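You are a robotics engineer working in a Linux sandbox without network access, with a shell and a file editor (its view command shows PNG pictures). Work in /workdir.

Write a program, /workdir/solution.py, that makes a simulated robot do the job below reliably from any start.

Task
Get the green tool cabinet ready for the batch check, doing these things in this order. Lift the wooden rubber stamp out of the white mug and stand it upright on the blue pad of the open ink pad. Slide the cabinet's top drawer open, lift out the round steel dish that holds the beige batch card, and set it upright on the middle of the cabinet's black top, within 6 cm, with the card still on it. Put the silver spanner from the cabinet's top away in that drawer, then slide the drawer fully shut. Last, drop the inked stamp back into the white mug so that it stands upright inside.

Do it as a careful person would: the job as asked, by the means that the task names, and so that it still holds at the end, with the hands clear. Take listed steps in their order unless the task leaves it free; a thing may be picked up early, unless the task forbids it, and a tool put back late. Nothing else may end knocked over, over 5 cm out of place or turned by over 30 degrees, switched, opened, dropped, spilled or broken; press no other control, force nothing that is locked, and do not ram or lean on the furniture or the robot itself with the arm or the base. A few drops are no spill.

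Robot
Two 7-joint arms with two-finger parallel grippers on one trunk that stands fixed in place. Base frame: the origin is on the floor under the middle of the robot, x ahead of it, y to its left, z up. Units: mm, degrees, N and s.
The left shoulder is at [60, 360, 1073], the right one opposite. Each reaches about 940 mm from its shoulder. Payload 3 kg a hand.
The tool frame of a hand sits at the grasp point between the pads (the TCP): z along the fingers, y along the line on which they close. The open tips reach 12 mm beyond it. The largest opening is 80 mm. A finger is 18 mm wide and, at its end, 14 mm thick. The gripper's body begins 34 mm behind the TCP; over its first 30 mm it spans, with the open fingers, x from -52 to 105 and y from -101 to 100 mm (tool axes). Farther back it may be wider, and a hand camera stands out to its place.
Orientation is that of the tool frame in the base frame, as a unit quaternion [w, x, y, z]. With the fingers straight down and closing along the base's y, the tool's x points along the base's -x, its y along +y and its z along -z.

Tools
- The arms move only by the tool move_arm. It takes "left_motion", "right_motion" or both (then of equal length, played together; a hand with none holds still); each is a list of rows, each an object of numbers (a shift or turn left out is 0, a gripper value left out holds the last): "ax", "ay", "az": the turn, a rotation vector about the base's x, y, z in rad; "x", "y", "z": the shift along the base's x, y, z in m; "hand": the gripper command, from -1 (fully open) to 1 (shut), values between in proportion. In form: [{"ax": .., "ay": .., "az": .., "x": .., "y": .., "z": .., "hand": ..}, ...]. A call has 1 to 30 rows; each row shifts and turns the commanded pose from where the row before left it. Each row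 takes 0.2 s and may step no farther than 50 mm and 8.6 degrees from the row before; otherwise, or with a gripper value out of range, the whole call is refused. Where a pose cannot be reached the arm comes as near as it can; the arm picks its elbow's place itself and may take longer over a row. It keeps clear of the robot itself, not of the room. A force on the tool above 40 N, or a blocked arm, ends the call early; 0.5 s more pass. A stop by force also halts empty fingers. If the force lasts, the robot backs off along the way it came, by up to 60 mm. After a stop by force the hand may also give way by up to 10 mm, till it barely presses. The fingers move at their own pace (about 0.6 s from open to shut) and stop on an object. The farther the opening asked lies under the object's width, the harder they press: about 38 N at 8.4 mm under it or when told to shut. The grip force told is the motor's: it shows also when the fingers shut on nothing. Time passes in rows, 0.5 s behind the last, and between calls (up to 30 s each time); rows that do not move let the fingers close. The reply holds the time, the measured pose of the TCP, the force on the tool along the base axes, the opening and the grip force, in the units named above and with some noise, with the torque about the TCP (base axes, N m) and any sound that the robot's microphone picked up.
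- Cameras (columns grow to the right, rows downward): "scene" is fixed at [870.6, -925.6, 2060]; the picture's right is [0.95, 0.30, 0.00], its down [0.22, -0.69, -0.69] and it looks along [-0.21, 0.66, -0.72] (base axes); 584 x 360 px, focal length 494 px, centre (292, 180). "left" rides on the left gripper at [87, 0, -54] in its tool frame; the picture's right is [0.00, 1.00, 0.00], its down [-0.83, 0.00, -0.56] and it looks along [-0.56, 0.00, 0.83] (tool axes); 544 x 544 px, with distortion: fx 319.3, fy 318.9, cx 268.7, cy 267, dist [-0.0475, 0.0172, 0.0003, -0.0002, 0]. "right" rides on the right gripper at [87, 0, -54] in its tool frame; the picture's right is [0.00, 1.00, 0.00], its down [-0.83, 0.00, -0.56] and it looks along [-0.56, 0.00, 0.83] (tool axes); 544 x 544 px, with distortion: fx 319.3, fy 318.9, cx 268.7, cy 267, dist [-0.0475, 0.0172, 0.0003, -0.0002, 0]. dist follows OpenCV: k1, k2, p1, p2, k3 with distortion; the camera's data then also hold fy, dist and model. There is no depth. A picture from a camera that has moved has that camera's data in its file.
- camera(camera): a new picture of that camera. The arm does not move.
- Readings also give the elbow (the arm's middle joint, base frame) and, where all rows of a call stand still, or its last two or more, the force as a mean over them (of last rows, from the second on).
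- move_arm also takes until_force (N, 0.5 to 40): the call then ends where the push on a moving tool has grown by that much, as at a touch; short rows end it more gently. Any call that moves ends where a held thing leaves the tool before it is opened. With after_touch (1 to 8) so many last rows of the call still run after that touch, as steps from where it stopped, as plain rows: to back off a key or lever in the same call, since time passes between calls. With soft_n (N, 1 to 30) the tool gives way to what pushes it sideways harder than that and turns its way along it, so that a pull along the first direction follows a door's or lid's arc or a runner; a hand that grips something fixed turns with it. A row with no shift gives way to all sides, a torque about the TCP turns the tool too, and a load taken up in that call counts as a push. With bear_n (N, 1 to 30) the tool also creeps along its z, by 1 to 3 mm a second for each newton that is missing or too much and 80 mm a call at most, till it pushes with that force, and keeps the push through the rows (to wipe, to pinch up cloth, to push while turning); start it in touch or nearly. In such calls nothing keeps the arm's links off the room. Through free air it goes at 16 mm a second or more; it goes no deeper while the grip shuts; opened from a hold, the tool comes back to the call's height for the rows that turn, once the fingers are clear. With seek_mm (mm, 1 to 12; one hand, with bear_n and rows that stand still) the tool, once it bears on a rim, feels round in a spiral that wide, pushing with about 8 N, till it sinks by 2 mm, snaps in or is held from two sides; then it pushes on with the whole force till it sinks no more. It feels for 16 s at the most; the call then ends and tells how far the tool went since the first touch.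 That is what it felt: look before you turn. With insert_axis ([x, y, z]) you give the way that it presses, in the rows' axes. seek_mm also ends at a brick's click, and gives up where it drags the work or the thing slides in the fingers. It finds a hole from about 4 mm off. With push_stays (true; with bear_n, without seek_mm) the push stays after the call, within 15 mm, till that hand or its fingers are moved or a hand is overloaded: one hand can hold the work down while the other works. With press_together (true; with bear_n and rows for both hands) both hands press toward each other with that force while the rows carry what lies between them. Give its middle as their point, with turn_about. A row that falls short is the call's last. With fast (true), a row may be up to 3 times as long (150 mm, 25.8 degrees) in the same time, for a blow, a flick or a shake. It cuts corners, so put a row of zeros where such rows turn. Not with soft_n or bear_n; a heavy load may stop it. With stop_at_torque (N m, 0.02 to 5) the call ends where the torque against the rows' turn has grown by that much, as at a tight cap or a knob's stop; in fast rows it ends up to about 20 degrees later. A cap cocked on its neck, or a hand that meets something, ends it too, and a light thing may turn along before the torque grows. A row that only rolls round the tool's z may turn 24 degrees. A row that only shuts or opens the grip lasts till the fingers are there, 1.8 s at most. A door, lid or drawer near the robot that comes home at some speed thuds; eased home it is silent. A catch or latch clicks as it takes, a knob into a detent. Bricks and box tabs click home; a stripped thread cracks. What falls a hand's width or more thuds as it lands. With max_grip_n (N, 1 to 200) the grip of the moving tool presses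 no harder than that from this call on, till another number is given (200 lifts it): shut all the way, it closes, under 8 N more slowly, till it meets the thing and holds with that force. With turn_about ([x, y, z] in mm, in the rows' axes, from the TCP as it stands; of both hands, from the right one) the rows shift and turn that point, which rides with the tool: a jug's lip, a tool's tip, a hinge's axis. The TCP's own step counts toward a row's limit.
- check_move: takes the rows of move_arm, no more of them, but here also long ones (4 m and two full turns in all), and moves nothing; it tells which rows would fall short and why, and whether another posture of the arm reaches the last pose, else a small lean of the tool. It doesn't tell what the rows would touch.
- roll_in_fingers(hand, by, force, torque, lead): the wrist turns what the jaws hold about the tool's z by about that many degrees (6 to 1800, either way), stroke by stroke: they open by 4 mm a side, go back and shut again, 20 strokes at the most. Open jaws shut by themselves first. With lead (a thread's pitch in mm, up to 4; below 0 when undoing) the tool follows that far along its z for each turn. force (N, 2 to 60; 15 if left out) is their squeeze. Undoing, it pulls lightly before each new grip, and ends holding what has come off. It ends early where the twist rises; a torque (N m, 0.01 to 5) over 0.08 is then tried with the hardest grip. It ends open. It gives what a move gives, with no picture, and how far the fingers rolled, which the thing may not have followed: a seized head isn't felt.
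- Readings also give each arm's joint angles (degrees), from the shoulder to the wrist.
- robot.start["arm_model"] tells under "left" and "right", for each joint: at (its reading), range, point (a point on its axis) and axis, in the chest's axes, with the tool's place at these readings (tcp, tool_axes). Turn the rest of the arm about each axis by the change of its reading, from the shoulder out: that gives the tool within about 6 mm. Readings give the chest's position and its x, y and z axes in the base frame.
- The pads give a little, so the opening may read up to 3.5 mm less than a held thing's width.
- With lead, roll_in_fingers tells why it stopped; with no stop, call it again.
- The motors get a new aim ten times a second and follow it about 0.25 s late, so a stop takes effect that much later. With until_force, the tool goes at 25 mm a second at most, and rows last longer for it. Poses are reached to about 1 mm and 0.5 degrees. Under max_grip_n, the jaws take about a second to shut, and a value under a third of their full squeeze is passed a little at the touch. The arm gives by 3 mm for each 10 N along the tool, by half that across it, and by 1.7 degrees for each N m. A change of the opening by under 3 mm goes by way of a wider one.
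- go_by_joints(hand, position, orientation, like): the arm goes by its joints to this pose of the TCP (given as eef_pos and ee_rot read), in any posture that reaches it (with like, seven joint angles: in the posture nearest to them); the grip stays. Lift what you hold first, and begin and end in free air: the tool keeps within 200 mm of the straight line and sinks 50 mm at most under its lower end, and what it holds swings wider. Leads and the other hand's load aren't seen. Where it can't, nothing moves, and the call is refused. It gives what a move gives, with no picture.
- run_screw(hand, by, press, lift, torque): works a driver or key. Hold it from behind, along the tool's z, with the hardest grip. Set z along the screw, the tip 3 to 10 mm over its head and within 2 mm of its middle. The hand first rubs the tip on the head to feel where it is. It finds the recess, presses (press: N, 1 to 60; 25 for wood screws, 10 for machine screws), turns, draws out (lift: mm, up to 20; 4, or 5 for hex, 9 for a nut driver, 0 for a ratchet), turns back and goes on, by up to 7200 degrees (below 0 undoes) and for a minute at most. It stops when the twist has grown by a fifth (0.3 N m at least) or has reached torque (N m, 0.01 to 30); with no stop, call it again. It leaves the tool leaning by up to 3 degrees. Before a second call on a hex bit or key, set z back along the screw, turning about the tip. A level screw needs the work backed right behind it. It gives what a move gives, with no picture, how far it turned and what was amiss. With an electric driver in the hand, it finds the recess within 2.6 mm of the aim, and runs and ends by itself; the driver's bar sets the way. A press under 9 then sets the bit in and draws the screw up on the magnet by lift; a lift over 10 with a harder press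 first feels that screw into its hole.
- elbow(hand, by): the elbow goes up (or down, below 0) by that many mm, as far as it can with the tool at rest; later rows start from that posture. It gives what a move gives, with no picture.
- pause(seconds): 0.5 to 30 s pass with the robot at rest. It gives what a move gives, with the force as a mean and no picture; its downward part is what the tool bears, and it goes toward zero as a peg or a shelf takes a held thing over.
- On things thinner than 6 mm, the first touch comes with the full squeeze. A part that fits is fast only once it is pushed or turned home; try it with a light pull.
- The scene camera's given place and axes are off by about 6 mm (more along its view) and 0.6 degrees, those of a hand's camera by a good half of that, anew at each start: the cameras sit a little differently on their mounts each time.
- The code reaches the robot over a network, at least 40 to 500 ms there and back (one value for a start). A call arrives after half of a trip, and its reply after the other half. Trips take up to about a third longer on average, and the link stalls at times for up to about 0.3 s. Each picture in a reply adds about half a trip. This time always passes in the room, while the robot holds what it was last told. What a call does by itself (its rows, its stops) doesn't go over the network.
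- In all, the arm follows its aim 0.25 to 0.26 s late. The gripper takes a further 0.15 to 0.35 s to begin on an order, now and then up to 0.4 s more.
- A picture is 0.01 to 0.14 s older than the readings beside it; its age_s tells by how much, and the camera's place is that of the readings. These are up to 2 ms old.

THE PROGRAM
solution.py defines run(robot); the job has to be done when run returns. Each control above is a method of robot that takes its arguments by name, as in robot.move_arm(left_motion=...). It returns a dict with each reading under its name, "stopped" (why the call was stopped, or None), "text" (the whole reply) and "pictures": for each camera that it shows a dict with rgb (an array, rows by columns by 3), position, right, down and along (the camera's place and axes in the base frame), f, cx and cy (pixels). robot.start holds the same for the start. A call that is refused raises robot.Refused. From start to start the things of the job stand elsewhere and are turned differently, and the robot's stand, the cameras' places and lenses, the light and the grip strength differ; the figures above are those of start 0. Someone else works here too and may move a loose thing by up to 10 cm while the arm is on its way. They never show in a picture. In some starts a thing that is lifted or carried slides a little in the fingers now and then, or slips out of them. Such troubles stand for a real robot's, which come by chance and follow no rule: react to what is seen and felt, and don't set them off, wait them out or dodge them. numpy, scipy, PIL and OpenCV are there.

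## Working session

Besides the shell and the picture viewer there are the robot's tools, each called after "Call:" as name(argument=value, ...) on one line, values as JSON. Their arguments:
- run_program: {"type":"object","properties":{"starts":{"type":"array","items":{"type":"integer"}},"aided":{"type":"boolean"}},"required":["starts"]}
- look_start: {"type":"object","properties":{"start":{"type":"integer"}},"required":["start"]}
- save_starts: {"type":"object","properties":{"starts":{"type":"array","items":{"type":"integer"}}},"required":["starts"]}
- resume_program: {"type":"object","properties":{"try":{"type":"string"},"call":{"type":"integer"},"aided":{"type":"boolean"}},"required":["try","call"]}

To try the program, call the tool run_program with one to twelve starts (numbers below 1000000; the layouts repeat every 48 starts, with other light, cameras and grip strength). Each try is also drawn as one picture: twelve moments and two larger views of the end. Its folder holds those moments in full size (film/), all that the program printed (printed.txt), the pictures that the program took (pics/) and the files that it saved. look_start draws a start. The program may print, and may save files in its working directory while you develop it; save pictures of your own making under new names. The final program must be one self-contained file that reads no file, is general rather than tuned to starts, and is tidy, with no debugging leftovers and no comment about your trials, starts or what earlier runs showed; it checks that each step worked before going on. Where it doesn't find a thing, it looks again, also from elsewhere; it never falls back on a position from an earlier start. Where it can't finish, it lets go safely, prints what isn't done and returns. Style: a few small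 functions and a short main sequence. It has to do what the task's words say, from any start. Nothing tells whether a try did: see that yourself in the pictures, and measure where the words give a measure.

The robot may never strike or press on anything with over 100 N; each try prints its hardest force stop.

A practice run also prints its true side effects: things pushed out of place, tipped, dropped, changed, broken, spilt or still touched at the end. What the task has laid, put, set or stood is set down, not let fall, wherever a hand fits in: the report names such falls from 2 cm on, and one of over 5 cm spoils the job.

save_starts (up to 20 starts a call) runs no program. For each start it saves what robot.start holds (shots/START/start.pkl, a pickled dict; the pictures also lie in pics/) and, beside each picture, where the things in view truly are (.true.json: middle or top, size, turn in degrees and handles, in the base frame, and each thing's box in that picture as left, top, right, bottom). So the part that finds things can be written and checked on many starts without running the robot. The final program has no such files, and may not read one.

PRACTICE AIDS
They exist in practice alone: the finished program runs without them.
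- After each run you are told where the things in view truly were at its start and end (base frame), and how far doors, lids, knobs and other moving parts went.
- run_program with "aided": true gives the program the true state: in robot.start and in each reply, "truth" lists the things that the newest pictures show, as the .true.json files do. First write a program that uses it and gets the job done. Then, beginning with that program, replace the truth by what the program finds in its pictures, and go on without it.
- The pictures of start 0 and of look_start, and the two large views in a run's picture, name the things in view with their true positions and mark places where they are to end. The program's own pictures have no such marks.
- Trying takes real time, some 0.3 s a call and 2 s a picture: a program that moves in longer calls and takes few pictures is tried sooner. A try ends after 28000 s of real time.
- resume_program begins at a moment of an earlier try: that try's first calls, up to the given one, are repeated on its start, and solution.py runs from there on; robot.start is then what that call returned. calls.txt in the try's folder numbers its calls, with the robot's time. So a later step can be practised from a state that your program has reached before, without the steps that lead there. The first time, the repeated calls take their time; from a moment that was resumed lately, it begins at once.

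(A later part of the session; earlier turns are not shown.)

```bash
cd /workdir; ls; ls src dev runs | head -150; wc -l src/*
```

```text
dev
pics
runs
shots
solution.py
src
src_aided_bak
src_bak2
start0
dev:
bad.py
base.py
brief.sh
build.sh
build_aided.sh
cab.py
cal.py
col.py
col2.py
common.py
crop.py
data.py
dims.py
drops.py
ds
ds.py
ed.py
ex1.py
ex2.py
ex3.py
ex4.py
ex5.py
fing.py
geo.py
hand.png
harness.py
held.py
m.py
mont.py
mont2.py
odd.py
offl.py
one.py
over.py
reach.py
rect.py
rescene.py
scene0.png
scene1.png
scene2.png
scene3.png
shots.py
show.py
srch.py
summ.py
sv.py
t2.sh
truth_eyes.py
v.png

runs:
013_start4
014_start0
014_start24
014_start25
014_start4
015_start11
015_start29
015_start37
015_start40
015_start41
016_start2
016_start41
016_start6
017_start10
017_start11
017_start18
017_start25
017_start30
017_start41
018_start1
018_start10
018_start12
018_start13
018_start14
018_start2
018_start3
018_start5
018_start6
018_start7
018_start8
018_start9
019_start1
019_start10
019_start15
019_start16
019_start17
019_start19
019_start20
019_start21
019_start22
019_start26
019_start27
019_start9
020_start17
020_start27
020_start28
020_start31
020_start32
020_start33
020_start34
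020_start35
020_start36
020_start38
020_start39
020_start40

src:
a_head.py
b_eyes.py
c_arm.py
d_plan.py
e_job.py
  109 src/a_head.py
  367 src/b_eyes.py
  182 src/c_arm.py
  272 src/d_plan.py
  323 src/e_job.py
 1253 total
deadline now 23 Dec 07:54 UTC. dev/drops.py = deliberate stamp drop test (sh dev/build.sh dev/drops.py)
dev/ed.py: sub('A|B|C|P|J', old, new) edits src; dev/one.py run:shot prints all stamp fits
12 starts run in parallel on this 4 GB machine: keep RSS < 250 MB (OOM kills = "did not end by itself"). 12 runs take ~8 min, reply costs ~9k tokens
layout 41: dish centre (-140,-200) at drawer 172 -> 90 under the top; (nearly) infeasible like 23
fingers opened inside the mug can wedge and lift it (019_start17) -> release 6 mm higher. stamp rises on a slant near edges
```

```bash
cd /workdir; cat src/a_head.py src/b_eyes.py
```

```text
"""Get the tool cabinet ready for the batch check.

Lengths are in mm, angles in degrees.  Poses are 4 x 4 matrices in the cabinet's frame: the origin
is on the floor under the middle of the top, x points to the wall, y to the left and z up.  A
thing's own origin is the middle of its foot.
"""
from collections import namedtuple
from itertools import islice, product

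import cv2
import numpy as np
from scipy.optimize import minimize
from scipy.spatial.transform import Rotation

# The cabinet
TOP, RIM, RAIL, FLOOR = 960, 972, 931, 852      # heights: mat, its rim, the top's underside, drawer floor
MAT = np.array([220, 330])                      # half sizes of the black mat
FACE, WALL = -230, 238                          # x of the cabinet's front and of the wall behind it
LIP, PULL, PULL_TOP = -262, 916, 928            # the pull: x of its lip when shut, its middle and top height
INSIDE_FRONT, INSIDE_SIDE = -210, 300
AJAR, TRAVEL = 170, 365                         # how far the drawer is drawn by its pull, and in all

# The things
KNOB, MUG_FLOOR, MUG_HEIGHT, PAD_HEIGHT, CARD_HEIGHT = 62, 4, 80, 14, 14


class Failed(Exception):
    """A step that can't be finished."""


# ------------------------------------------------------------------------------------- geometry

def at(x=0, y=0, z=0, yaw=0):
    pose = turn("z", yaw)
    pose[:3, 3] = x, y, z
    return pose


def turn(axis, angle):
    pose = np.eye(4)
    pose[:3, :3] = Rotation.from_euler(axis, angle, degrees=True).as_matrix()
    return pose


def hand_down(azimuth=0, lean=0, roll=0):
    """Fingers down, leaning toward the azimuth; at roll 0 the camera is on the low, near side."""
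    return turn("z", azimuth) @ turn("y", 180 - lean) @ turn("z", roll)


def shifted(poses, by):
    poses = np.array(poses)
    poses[..., :3, 3] += by
    return poses


def raised(pose, height):
    return shifted(pose, [0, 0, height - pose[2, 3]])


def placed(poses, points):
    """Points given in the frame of each pose, in the outer frame."""
    return np.asarray(points, float) @ np.swapaxes(poses[..., :3, :3], -1, -2) + poses[..., None, :3, 3]


def yaw_of(pose):
    return np.degrees(np.arctan2(pose[1, 0], pose[0, 0]))


def gap(a, b):
    return np.linalg.norm(a[:3, 3] - b[:3, 3])


def change(a, b):
    """How far apart two poses of a small thing are, its turn included."""
    return gap(a, b) + 25 * np.linalg.norm(a[:3, :3] - b[:3, :3])


def unit(v):
    return v / np.linalg.norm(v, axis=-1, keepdims=True)


def grid(*axes):
    return np.array(list(product(*axes)), float)


def ring(radius, z=0, count=16):
    a = np.arange(count) * 2 * np.pi / count
    return np.c_[radius * np.cos(a), radius * np.sin(a), np.full(count, z)]


def box(x0, x1, y0, y1, z0, z1):
    return (x0 + x1) / 2, (y0 + y1) / 2, (z0 + z1) / 2, (x1 - x0) / 2, (y1 - y0) / 2, (z1 - z0) / 2, 0


def cylinder(centre, radius, z0, z1):
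    return centre[0], centre[1], (z0 + z1) / 2, 0, 0, (z1 - z0) / 2, radius


def clearance(points, solids):
    """Distance of each set of points (..., n, 3) from the nearest solid; below 0 inside one."""
    x, y, z = np.ascontiguousarray(np.moveaxis(points, -1, 0), np.float32)
    least = np.full(points.shape[:-2], np.inf)
    for cx, cy, cz, hx, hy, hz, radius in np.array(solids, np.float32):
        dx, dy, dz = abs(x - cx) - hx, abs(y - cy) - hy, abs(z - cz) - hz
        side = np.sqrt(dx.clip(0) ** 2 + dy.clip(0) ** 2) + np.maximum(dx, dy).clip(None, 0) - radius
        distance = np.sqrt(side.clip(0) ** 2 + dz.clip(0) ** 2) + np.maximum(side, dz).clip(None, 0)
        least = np.minimum(least, distance.min(-1))
    return least



# --------------------------------------------------------------------------------------- seeing
# A shape is a table of points on a thing's edges: x, y, z, the outward normal, the colour on the
# inner side, and whether the point counts only while it lies on the silhouette.

DARK, BRIGHT, GREY, BLUE, WOOD, CARD = range(6)
FINGER_TIPS = 0.22                              # the slope of the ray under which the fingers hide a hand's view


def colour_maps(rgb, mat):
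    """How much each pixel is of each colour, judged against the colour of the black mat."""
    def above(value, limit, blur):
        return ((value - limit) / blur + 0.5).clip(0, 1)

    r, g, b = np.moveaxis(np.log((rgb + 4) / (mat + 4)), -1, 0)
    light, green = np.exp((r + g + b) / 3), above(g - (r + b) / 2, 0.15, 0.14)
    wood = above(r - g, 0.18, 0.1) * above(r - b, 0.4, 0.24)
    card = above(r - b, 0.17, 0.14) * above(light, 2, 1) * (1 - wood) * (1 - green)
    plain = 1 - np.max([green, above(b - r, 0.2, 0.2), wood], 0)
    return np.float32([plain * above(-light, -1.9, 1), plain * (1 - card) * above(light, 2, 1.4),
                       plain * above(-abs(light - 1.8), -0.6, 0.4), above(b - r, 0.55, 0.5) * (1 - green),
                       wood * above(g - r, -0.72, 0.1), card])


def edge(points, normals, colour, smooth=0, apart=0):
    points, normals = np.broadcast_arrays(np.array(points, float), unit(np.array(normals, float)))
    return np.c_[points, normals, np.tile([colour, smooth, apart], (len(points), 1))]


def rectangle(half_x, half_y, z, colour, step):
    xs, ys = (np.linspace(-half, half, 4 * round(half / step) + 1)[1::2] for half in (half_x, half_y))
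    return np.vstack([edge(grid(xs, [s * half_y], [z]), [0, s, 0], colour) for s in (-1, 1)]
                     + [edge(grid([s * half_x], ys, [z]), [s, 0, 0], colour) for s in (-1, 1)])


def circle(radius, z, colour, count, outward=1, x=0):
    return edge(ring(radius, z, count) + [x, 0, 0], ring(outward, 0, count), colour)


def turned(profile, colour, count):
    """A surface turned on a lathe, through points (radius, height) from the bottom up."""
    slopes = np.gradient(np.array(profile, float), axis=0)
    return np.vstack([edge(ring(radius, z, count), ring(up, -out, count), colour, 1)
                      for (radius, z), (out, up) in zip(profile, slopes)])


def block(half, z, colour):
    """The twelve rounded edges of a block."""
    edges = []
    for axis, a, b, angle in product(range(3), (-1, 1), (-1, 1), np.radians([15, 45, 75])):
        normal, (long, wide, high) = np.array([0, a * np.cos(angle), b * np.sin(angle)]), np.roll(half, -axis)
        points = grid(np.linspace(-long, long, round(long / 3) + 1)[1:-1], [a * (wide - 2)], [b * (high - 2)])
        edges.append(edge(np.roll(points + 2 * normal, axis, 1) + [0, 0, z], np.roll(normal, axis), colour, 1))
    return np.vstack(edges)


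def mug_shape():
    handle = []
    for angle in np.radians(range(-60, 61, 15)):
        out = np.array([np.cos(angle), 0, np.sin(angle)])
        normals = ring(1, count=12)[:, :2] @ [out, [0, 1, 0]]
        handle.append(edge([45, 0, 48] + out * [28, 0, 24] + normals * [3, 6.5, 3], normals, BRIGHT, 1))
    wall = turned([(35, 0), (39, 1), (41.5, 4), (42.5, 10), (42.5, 25), (42.5, 40), (42.5, 55)], BRIGHT, 36)
    return np.vstack([circle(40.8, 79, BRIGHT, 54), wall, *handle])


def spanner_shape():
    shaft = [edge([[x, s * (7.6 + x / 70), 3.5] for x in range(-54, 55, 9)], [0, s, 0], BRIGHT) for s in (-1, 1)]
    return np.vstack([*shaft, circle(15.5, 3, BRIGHT, 12, x=73)[[2, 3, 4, 8, 9, 10]], edge([[68, 0, 3]], [1, 0, 0], BRIGHT),
                      circle(11.5, 7, BRIGHT, 10, x=-76)[2:9], circle(6.5, 8, BRIGHT, 4, -1, x=-76)])


def dish_shape():
    card = rectangle(63.7, 38.3, CARD_HEIGHT, CARD, 6)
    return np.vstack([card[np.hypot(card[:, 0], card[:, 1]) > 54], circle(55.3, 35, DARK, 36, -1)])


BASE = np.array([30, 14.6, 8.1])                # half sizes of the stamp's block
STAMP_HANDLE = [(7.3, 17), (7, 26), (6.4, 35), (10, 45), (14.2, 54), (15.7, 61), (14.2, 67), (10.5, 71.5), (6, 74), (1, 75)]
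STAMP_PARTS = [np.vstack([grid(*[(-half, half) for half in BASE - 3 + extra]) for extra in 3 * np.eye(3)]) + [0, 0, 9.5],
               *[np.vstack([ring(*point) for point in part]) for part in (STAMP_HANDLE[:3], STAMP_HANDLE[2:])]]


def stamp_shape():
    return np.vstack([block(BASE, 9.5, WOOD), turned(STAMP_HANDLE[1:], WOOD, 18)])


def pad_shape():
    return np.vstack([rectangle(50.5, 31.5, 0, BLUE, 8), *[edge(grid(range(-36, 37, 18), [0], [-4]), [0, -1, 0], GREY, apart=y) for y in (58, 82)]])


def rim_shape(eye):
    """Where the mat ends, seen from a point: the near parts of the rim hide a strip of it."""
    shape = rectangle(*MAT, TOP, DARK, 25)
    shape[((eye - shape[:, :3]) * shape[:, 3:6]).sum(1) > 0, 2] = RIM - 3
    return shape


# For each thing: its shape; a colour that shows within some mm of its axis at some height; the step
# between the turns tried; the least match; and the ways it can rest.
Looks = namedtuple("Looks", "shape colour spread height step least rests")
LOOKS = {"dish": Looks(dish_shape(), CARD, 42, CARD_HEIGHT, 10, 0.3, [at()]),
         "mug": Looks(mug_shape(), BRIGHT, 24, 45, 20, 0.35, [at()]),
         "pad": Looks(pad_shape(), BLUE, 30, 0, 10, 0.35, [at(z=PAD_HEIGHT)]),
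         "spanner": Looks(spanner_shape(), BRIGHT, 0, 4, 6, 0.48, [at()]),
         "stamp": Looks(stamp_shape(), WOOD, 0, KNOB, 15, 0.5,
                        [at(), at(z=16) @ turn("x", 89), at(z=35.4) @ turn("y", 108)])}
FINGER_EDGES = np.vstack([edge([*grid([7.7], [s * 49.8], range(-1, 12, 2)), *grid(range(-7, 6, 2), [s * 49], [-4.5])],
                               [0, s, 0], DARK) for s in (-1, 1)])


def climb(score, pose, steps, pivot=0):
    """The best pose near a given one, and its score.  The steps say what may change: shifts along x and y,
    a turn about z, a shift along z, turns about x and y; the turns are about a point on the pose's z axis."""
    centre = (pose @ [0, 0, pivot, 1])[:3]

    def changed(by):
        by, spin = np.r_[by, np.zeros(6 - len(by))], np.eye(4)
        spin[:3, :3] = Rotation.from_rotvec(np.radians(by[[4, 5, 2]])).as_matrix()
        return shifted(spin @ shifted(pose, -centre), centre + by[[0, 1, 3]])

    simplex = np.vstack([np.zeros(len(steps)), np.diag(steps)])
    found = minimize(lambda by: -score(changed(by)[None])[0], simplex[0], method="Nelder-Mead",
                     options=dict(initial_simplex=simplex, xatol=0.1, fatol=1e-3, maxfev=80 * len(steps)))
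    return changed(found.x), -found.fun


def camera_pose(picture):
    return np.vstack([np.column_stack([picture[key] for key in ("right", "down", "along", "position")]), [0, 0, 0, 1]])


class View:
    """A picture freed of distortion and sorted into colours, and the pose of its camera."""

    def __init__(self, picture, pose):
        self.pose = pose
        self.lens = np.array([[picture["f"], 0, picture["cx"]], [0, picture.get("fy", picture["f"]), picture["cy"]], [0, 0, 1]])
        self.rgb = cv2.GaussianBlur(np.float32(cv2.undistort(picture["rgb"], self.lens, picture.get("dist"))), (0, 0), 0.6)
        rows, columns = np.indices(self.rgb.shape[:2])
        self.rays = np.float32(np.dstack([columns, rows, np.ones_like(rows)]) @ np.linalg.inv(self.lens).T)
        self.clear = self.rays[..., 1] < (FINGER_TIPS if "dist" in picture else 1)

    def balance(self, where=True):
        """Take the darker of the colourless pixels in some part of the picture for the mat's black."""
        logs = np.log(self.rgb + 4)
        grey = (np.ptp(logs, axis=2) < 0.35) & (logs[..., 1] - logs[..., 0] < 0.1)
        grey &= where if (grey & where).sum() > 3000 else True
        grey &= logs.mean(2) < np.percentile(logs.mean(2)[grey], 10) + 0.5
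        self.maps = colour_maps(self.rgb, np.median(self.rgb[grey], 0))

    def ground(self, height):
        """For each pixel, x and y of what it shows if that lies at this height."""
        rays = np.moveaxis(self.rays @ self.pose[:3, :3].T, -1, 0)
        return self.pose[:2, 3, None, None] + rays[:2] * (height - self.pose[2, 3]) / rays[2].clip(None, -1e-3)

    def share(self, points):
        """The share of the points that lie in the clear part of the picture."""
        x, y, depth = placed(np.linalg.inv(self.pose), points).T
        return np.mean((abs(x) < 0.84 * depth) & (y > -0.84 * depth) & (y < FINGER_TIPS * depth))

    def cover(self, pose, *parts):
        """The pixels that some convex parts of a thing take up."""
        canvas = np.zeros(self.clear.shape, np.uint8)
        for points in parts:
            seen = placed(np.linalg.inv(self.pose) @ pose, points) @ self.lens.T
            cv2.fillConvexPoly(canvas, cv2.convexHull(np.int32(8 * seen[:, :2] / seen[:, 2:].clip(20))), 1, shift=3)
        return canvas.view(bool)

    def stamp_matcher(self, near, visible):
        """A function that tells for poses of the stamp how well its silhouette fills the wood in the picture;
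        covering white, which may be its label, costs less than covering anything else."""
        wood = self.maps[WOOD] * visible
        label = cv2.morphologyEx(self.maps[[WOOD, BRIGHT, CARD]].max(0), cv2.MORPH_CLOSE, np.ones((5, 5))) * visible - wood
        total = wood[self.cover(near, grid((-60, 60), (-60, 60), (-25, 100)))].sum() + 30
        gain = 2 * wood - visible + 0.7 * label
        return lambda poses: np.array([gain[self.cover(pose, *STAMP_PARTS)].sum() / total for pose in poses])

    def matcher(self, shape, width, near, visible):
        """A function that tells for many poses how well the shape's edges lie on those in the picture."""
        pixel = max(np.linalg.norm(near - self.pose[:3, 3]), 60) / self.lens[0, 0]
        width, height = max(width, 1.1 * pixel), len(self.clear)
        colours, layer = np.unique(shape[:, 6].astype(int), return_inverse=True)
        sheet = np.float32(np.vstack([np.where(visible, cv2.GaussianBlur(self.maps[colour], (0, 0), width / pixel), np.nan)
                                      for colour in colours]))
        points, normals, smooth = np.float32(shape[:, :3]), np.float32(shape[:, 3:6]), np.float32(shape[:, 7])
        probes = np.float32(np.c_[np.vstack([points + s * (width + shape[:, 8:]) * normals for s in (-1, 1)]), np.ones(2 * len(shape))])

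        def match(poses):
            seen = np.linalg.inv(self.pose) @ poses
            u, v, depth = np.moveaxis(np.float32(self.lens @ seen[:, :3]) @ probes.T, 1, 0)
            u, v = u / depth.clip(1), v / depth.clip(1)
            u[(v < 0) | (v > height - 1)] = -9
            values = cv2.remap(sheet, u, v + np.float32(np.tile(layer * height, 2)), cv2.INTER_LINEAR, borderValue=np.nan)
            contrast = np.nan_to_num(values[:, :len(shape)] - values[:, len(shape):])
            eye = np.float32(np.linalg.inv(seen)[:, :3, 3])
            facing = (eye @ normals.T - (points * normals).sum(1)) / np.linalg.norm(eye - points.mean(0), axis=1)[:, None]
            weights = np.exp(-smooth * (facing / 0.22) ** 2)
            return (weights * contrast).sum(1) / weights.sum(1) / 0.68
        return lambda poses: np.concatenate([match(poses[first:first + 500]) for first in range(0, len(poses), 500)])

    def search(self, looks, rest, visible, region, hint):
        """The best pose, with its match, of a thing that rests in a given way somewhere in a region."""
        key = (rest @ [0, 0, looks.height, 1])[:3]
        x, y = self.ground(key[2])
        hits = visible & region(x, y) & (self.maps[looks.colour] > 0.5)
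        if hits.sum() < 20:
            return None, 0
        around = grid(*[range(-looks.spread, looks.spread + 1, 6)] * 2) @ [1, 1j]
        spots = np.unique(np.unique(6 * np.round((x[hits] + 1j * y[hits]) / 6))[:, None] + around[abs(around) <= looks.spread])
        turns = np.array([at(yaw=yaw) @ shifted(rest, -key * [1, 1, 0]) for yaw in range(0, 360, looks.step)])
        spots = np.c_[spots.real, spots.imag, np.zeros(len(spots))]
        rough = self.matcher(looks.shape, 4, np.median(spots, 0) + [0, 0, key[2]], visible)
        scores = np.array([rough(shifted(np.tile(pose, (len(spots), 1, 1)), spots)) for pose in turns])
        best = scores.max(1)
        peaks = np.argsort(-best * (best >= np.maximum(np.roll(best, 1), np.roll(best, -1))))[:3]
        seeds = [shifted(turns[i], spots[scores[i].argmax()]) for i in peaks]
        seeds += [hint] if hint is not None and np.allclose(hint[2], rest[2], atol=0.5) else []
        fine = self.matcher(looks.shape, 1.3, seeds[0][:3, 3], visible)
        fits = [climb(fine, climb(rough, seed, [3, 3, 5], looks.height)[0], [1.5, 1.5, 2], looks.height) for seed in seeds]
        if looks.colour == WOOD:
            fits = [(pose, self.stamp_matcher(pose, visible)([pose])[0]) for pose, _ in fits]
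        return max(((pose, (score + likeness(pose, hint)) * region(*(pose @ [0, 0, looks.height, 1])[:2]))
                    for pose, score in fits), key=lambda fit: fit[1])

    def search_stamp(self, wood, support):
        """The best pose, with its match, of a stamp that rests anyhow, its lowest point at about some height."""
        x, y = (np.median(values[wood]) for values in self.ground(support + 25))
        seeds = np.array([at(x, y, support + 25, yaw) @ turn(axis, tilt) @ at(z=-30)
                          for yaw, axis, tilt in product(range(0, 360, 30), "xy", (15, 50, 80, 105))])
        match = self.stamp_matcher(at(x, y, support - 10), self.clear)

        def score_of(poses):
            return match(poses) - ((placed(poses, np.vstack(STAMP_PARTS))[..., 2].min(1) - support) / 45) ** 2

        fits = [climb(score_of, seeds[i], [4, 4, 12, 4, 12, 12], 30) for i in np.argsort(-match(seeds))[:4]]
        return climb(score_of, max(fits, key=lambda fit: fit[1])[0], [2, 2, 5, 2, 5, 5], 30)


def likeness(pose, hint):
    """The credit that a fit gets for agreeing with where the thing was last."""
    return 0 if hint is None else 0.04 * (gap(pose, hint) < 15) + 0.02 * (gap(pose, hint) < 110) * (pose * hint)[:3, :3].sum()


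def camera_mount(start, hand):
    """How a hand's camera really sits, told by where its picture shows the open fingers."""
    picture = start["pictures"][hand]
    view, tool = View(picture, np.eye(4)), np.linalg.inv(camera_pose(picture)) @ tool_pose(start, hand)
    view.maps = -np.log(view.rgb.mean(2) + 4)[None]
    match = view.matcher(FINGER_EDGES, 0.7, tool[:3, 3], True)
    shifts = np.array([at(*by) for by in grid(range(-9, 10), range(-9, 10), range(-14, 15, 2))])
    shift = shifts[match(shifts @ tool).argmax()]
    return np.linalg.inv(climb(lambda poses: match(poses @ tool), shift, [0.5, 0.5, 0.3, 1])[0])


def fit_cabinet(views, pose, widths):
    for width in widths:
        matches = [view.matcher(rim_shape((np.linalg.inv(pose) @ view.pose)[:3, 3]), width, pose[:3, 3] + [0, 0, TOP], view.clear)
                   for view in views]
        pose, score = climb(lambda poses: sum(match(poses) for match in matches), pose, [width, width, width / 5])
    return pose, score


class Eyes:
    """Finds the cabinet, and with the hands' cameras the things on and in it."""

    def __init__(self, robot, room):
        self.robot, self.room = robot, room
        self.mounts = {"scene": np.eye(4), **{hand: camera_mount(robot.start, hand) for hand in ("left", "right")}}
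        views = [self.base_view(camera, picture) for camera, picture in robot.start["pictures"].items()]
        poses = np.array([at(x, y, 0, yaw) for x, y, yaw in grid(range(450, 1101, 25), range(-700, 701, 25), range(-75, 76, 5))])
        scores = sum(view.matcher(rectangle(*MAT, TOP + 6, DARK, 60), 20, [800, 0, TOP], view.clear)(poses) for view in views)
        self.cabinet = fit_cabinet(views, poses[scores.argmax()], (20, 10))[0]

    def base_view(self, camera, picture):
        view = View(picture, camera_pose(picture) @ self.mounts[camera])
        view.balance()
        return view

    def picture(self, hand):
        return self.robot.camera(camera=hand)["pictures"][hand]

    def align(self, hand):
        """Fit the cabinet closely to a hand's view of its top; False if that shows too little of it."""
        pose, score = fit_cabinet([self.base_view(hand, self.picture(hand))], self.cabinet, (15, 5, 2))
        if score > 0.5:
            self.cabinet = pose
        return score > 0.5

    def view(self, hand):
        picture = self.picture(hand)
        view = View(picture, np.linalg.inv(self.cabinet) @ camera_pose(picture) @ self.mounts[hand])
        view.balance(on_mat(*view.ground(TOP)) & view.clear)
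        return view

    def places(self, view, name, things):
        """Where to search for a thing: how it may rest, what of the picture shows that, the region, a weight."""
        out, visible = self.room.drawer, view.clear.copy()
        if name != "stamp":
            visible &= cv2.dilate(view.maps[WOOD], np.ones((9, 9))) < 0.5
            for other in {"dish", "mug"} & set(things) - {name}:
                visible &= ~view.cover(things[other], LOOKS[other].shape[:, :3])
        elif "mug" in things:
            mouth = view.cover(things["mug"], ring(41, MUG_HEIGHT))
            yield at(z=TOP + MUG_FLOOR), visible & mouth, over(things["mug"], 15, 15), 1.15
            visible &= ~mouth
        for rest in LOOKS[name].rests:
            if name == "stamp" and "pad" in things:
                yield shifted(rest, [0, 0, TOP + PAD_HEIGHT]), visible, over(things["pad"], 58, 40), 1
                yield shifted(rest, [0, 0, TOP]), visible, lambda x, y: on_mat(x, y) & ~over(things["pad"], 68, 50)(x, y), 1
            else:
                yield shifted(rest, [0, 0, TOP]), visible, on_mat, 1
        if out > 50 and name in ("dish", "spanner"):
            x, y = view.ground(PULL_TOP)
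            opening = (x > INSIDE_FRONT - out) & (abs(y) < INSIDE_SIDE) & (np.maximum(x, view.ground(RIM)[0]) < FACE)
            yield at(z=FLOOR), visible & opening, lambda x, y: abs(y) < INSIDE_SIDE, 1

    def odd_rests(self, view):
        """Fits, with their weights, of a stamp that leans on something or is caught on the mug."""
        wood = (view.maps[WOOD] > 0.5) & view.clear & over(at(), *MAT + 25)(*view.ground(TOP + 25))
        mug = self.room.things.get("mug", at(2000))
        if (wood & ~view.cover(mug, ring(44, MUG_HEIGHT))).sum() < 0.25 * wood.sum() + 100:
            return []
        fits = [view.search_stamp(wood, support) for support in (TOP, TOP + MUG_HEIGHT - 30, TOP + MUG_HEIGHT)]
        return [(pose, score, 0.95 - gap(pose, view.pose) / 5000) for pose, score in fits
                if pose is fits[0][0] or gap(pose, mug @ at(z=70)) < 65]

    def survey(self, view, *wanted, **held):
        """Note the poses of the wanted things, and of any other that has moved; returns the names of those seen."""
        things, seen = self.room.things, set()
        for name in (name for name in LOOKS if name not in held):
            fits = [(*view.search(LOOKS[name], *place, things.get(name)), weight)
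                    for *place, weight in self.places(view, name, {**things, **held})]
            if name == "stamp" and name in wanted and max(score * weight for _, score, weight in fits) < 0.9:
                fits += self.odd_rests(view)
            pose, score, weight = max(fits, key=lambda fit: fit[1] * fit[2])
            if name == "stamp" and score > 0 and pose[2, 3] == TOP + MUG_FLOOR:
                pose = at(*pose[:3, 3])                 # only the round knob shows in the mug
            score *= score > 0 and weight * view.share(placed(pose, LOOKS[name].shape[:, :3])) ** 2
            log("   see", name, round(score, 2), pose, name in wanted)
            if score > LOOKS[name].least + 0.1 * (name not in wanted):
                seen.add(name)
                if name in wanted or name not in things or gap(pose, things[name]) > 12:
                    things[name] = pose
        return seen

    def stamp_in_hand(self, view, expected):
        """The pose of the held stamp, which may have turned or tilted in the fingers."""
        match, knob = view.stamp_matcher(expected, np.ones_like(view.clear)), expected @ [0, 0, KNOB, 1]

        def score_of(poses):
            moved, tilted = (poses @ [0, 0, KNOB, 1] - knob) / 60, poses[:, :, 2] - expected[:, 2]
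            return match(poses) - (moved ** 2 + 0.6 * tilted ** 2).sum(1) + 0.015 * (poses[:, :, 0] @ expected[:, 0] - 1)

        seeds = [climb(score_of, expected @ at(yaw=yaw), [2, 2, 15, 2, 8, 8], KNOB) for yaw in (0, -45, 45, 90)]
        pose, score = climb(score_of, max(seeds, key=lambda seed: seed[1])[0], [1, 1, 4, 1, 2, 2], KNOB)
        log('   held', round(score, 2), pose)
        return pose if score > 0.5 else expected


def over(pose, half_x, half_y):
    """A test for whether points lie over a rectangle."""
    (a, b, _, x0), (c, d, _, y0) = pose[:2]
    return lambda x, y: (abs(a * (x - x0) + c * (y - y0)) < half_x) & (abs(b * (x - x0) + d * (y - y0)) < half_y)


on_mat = over(at(), *MAT)
```

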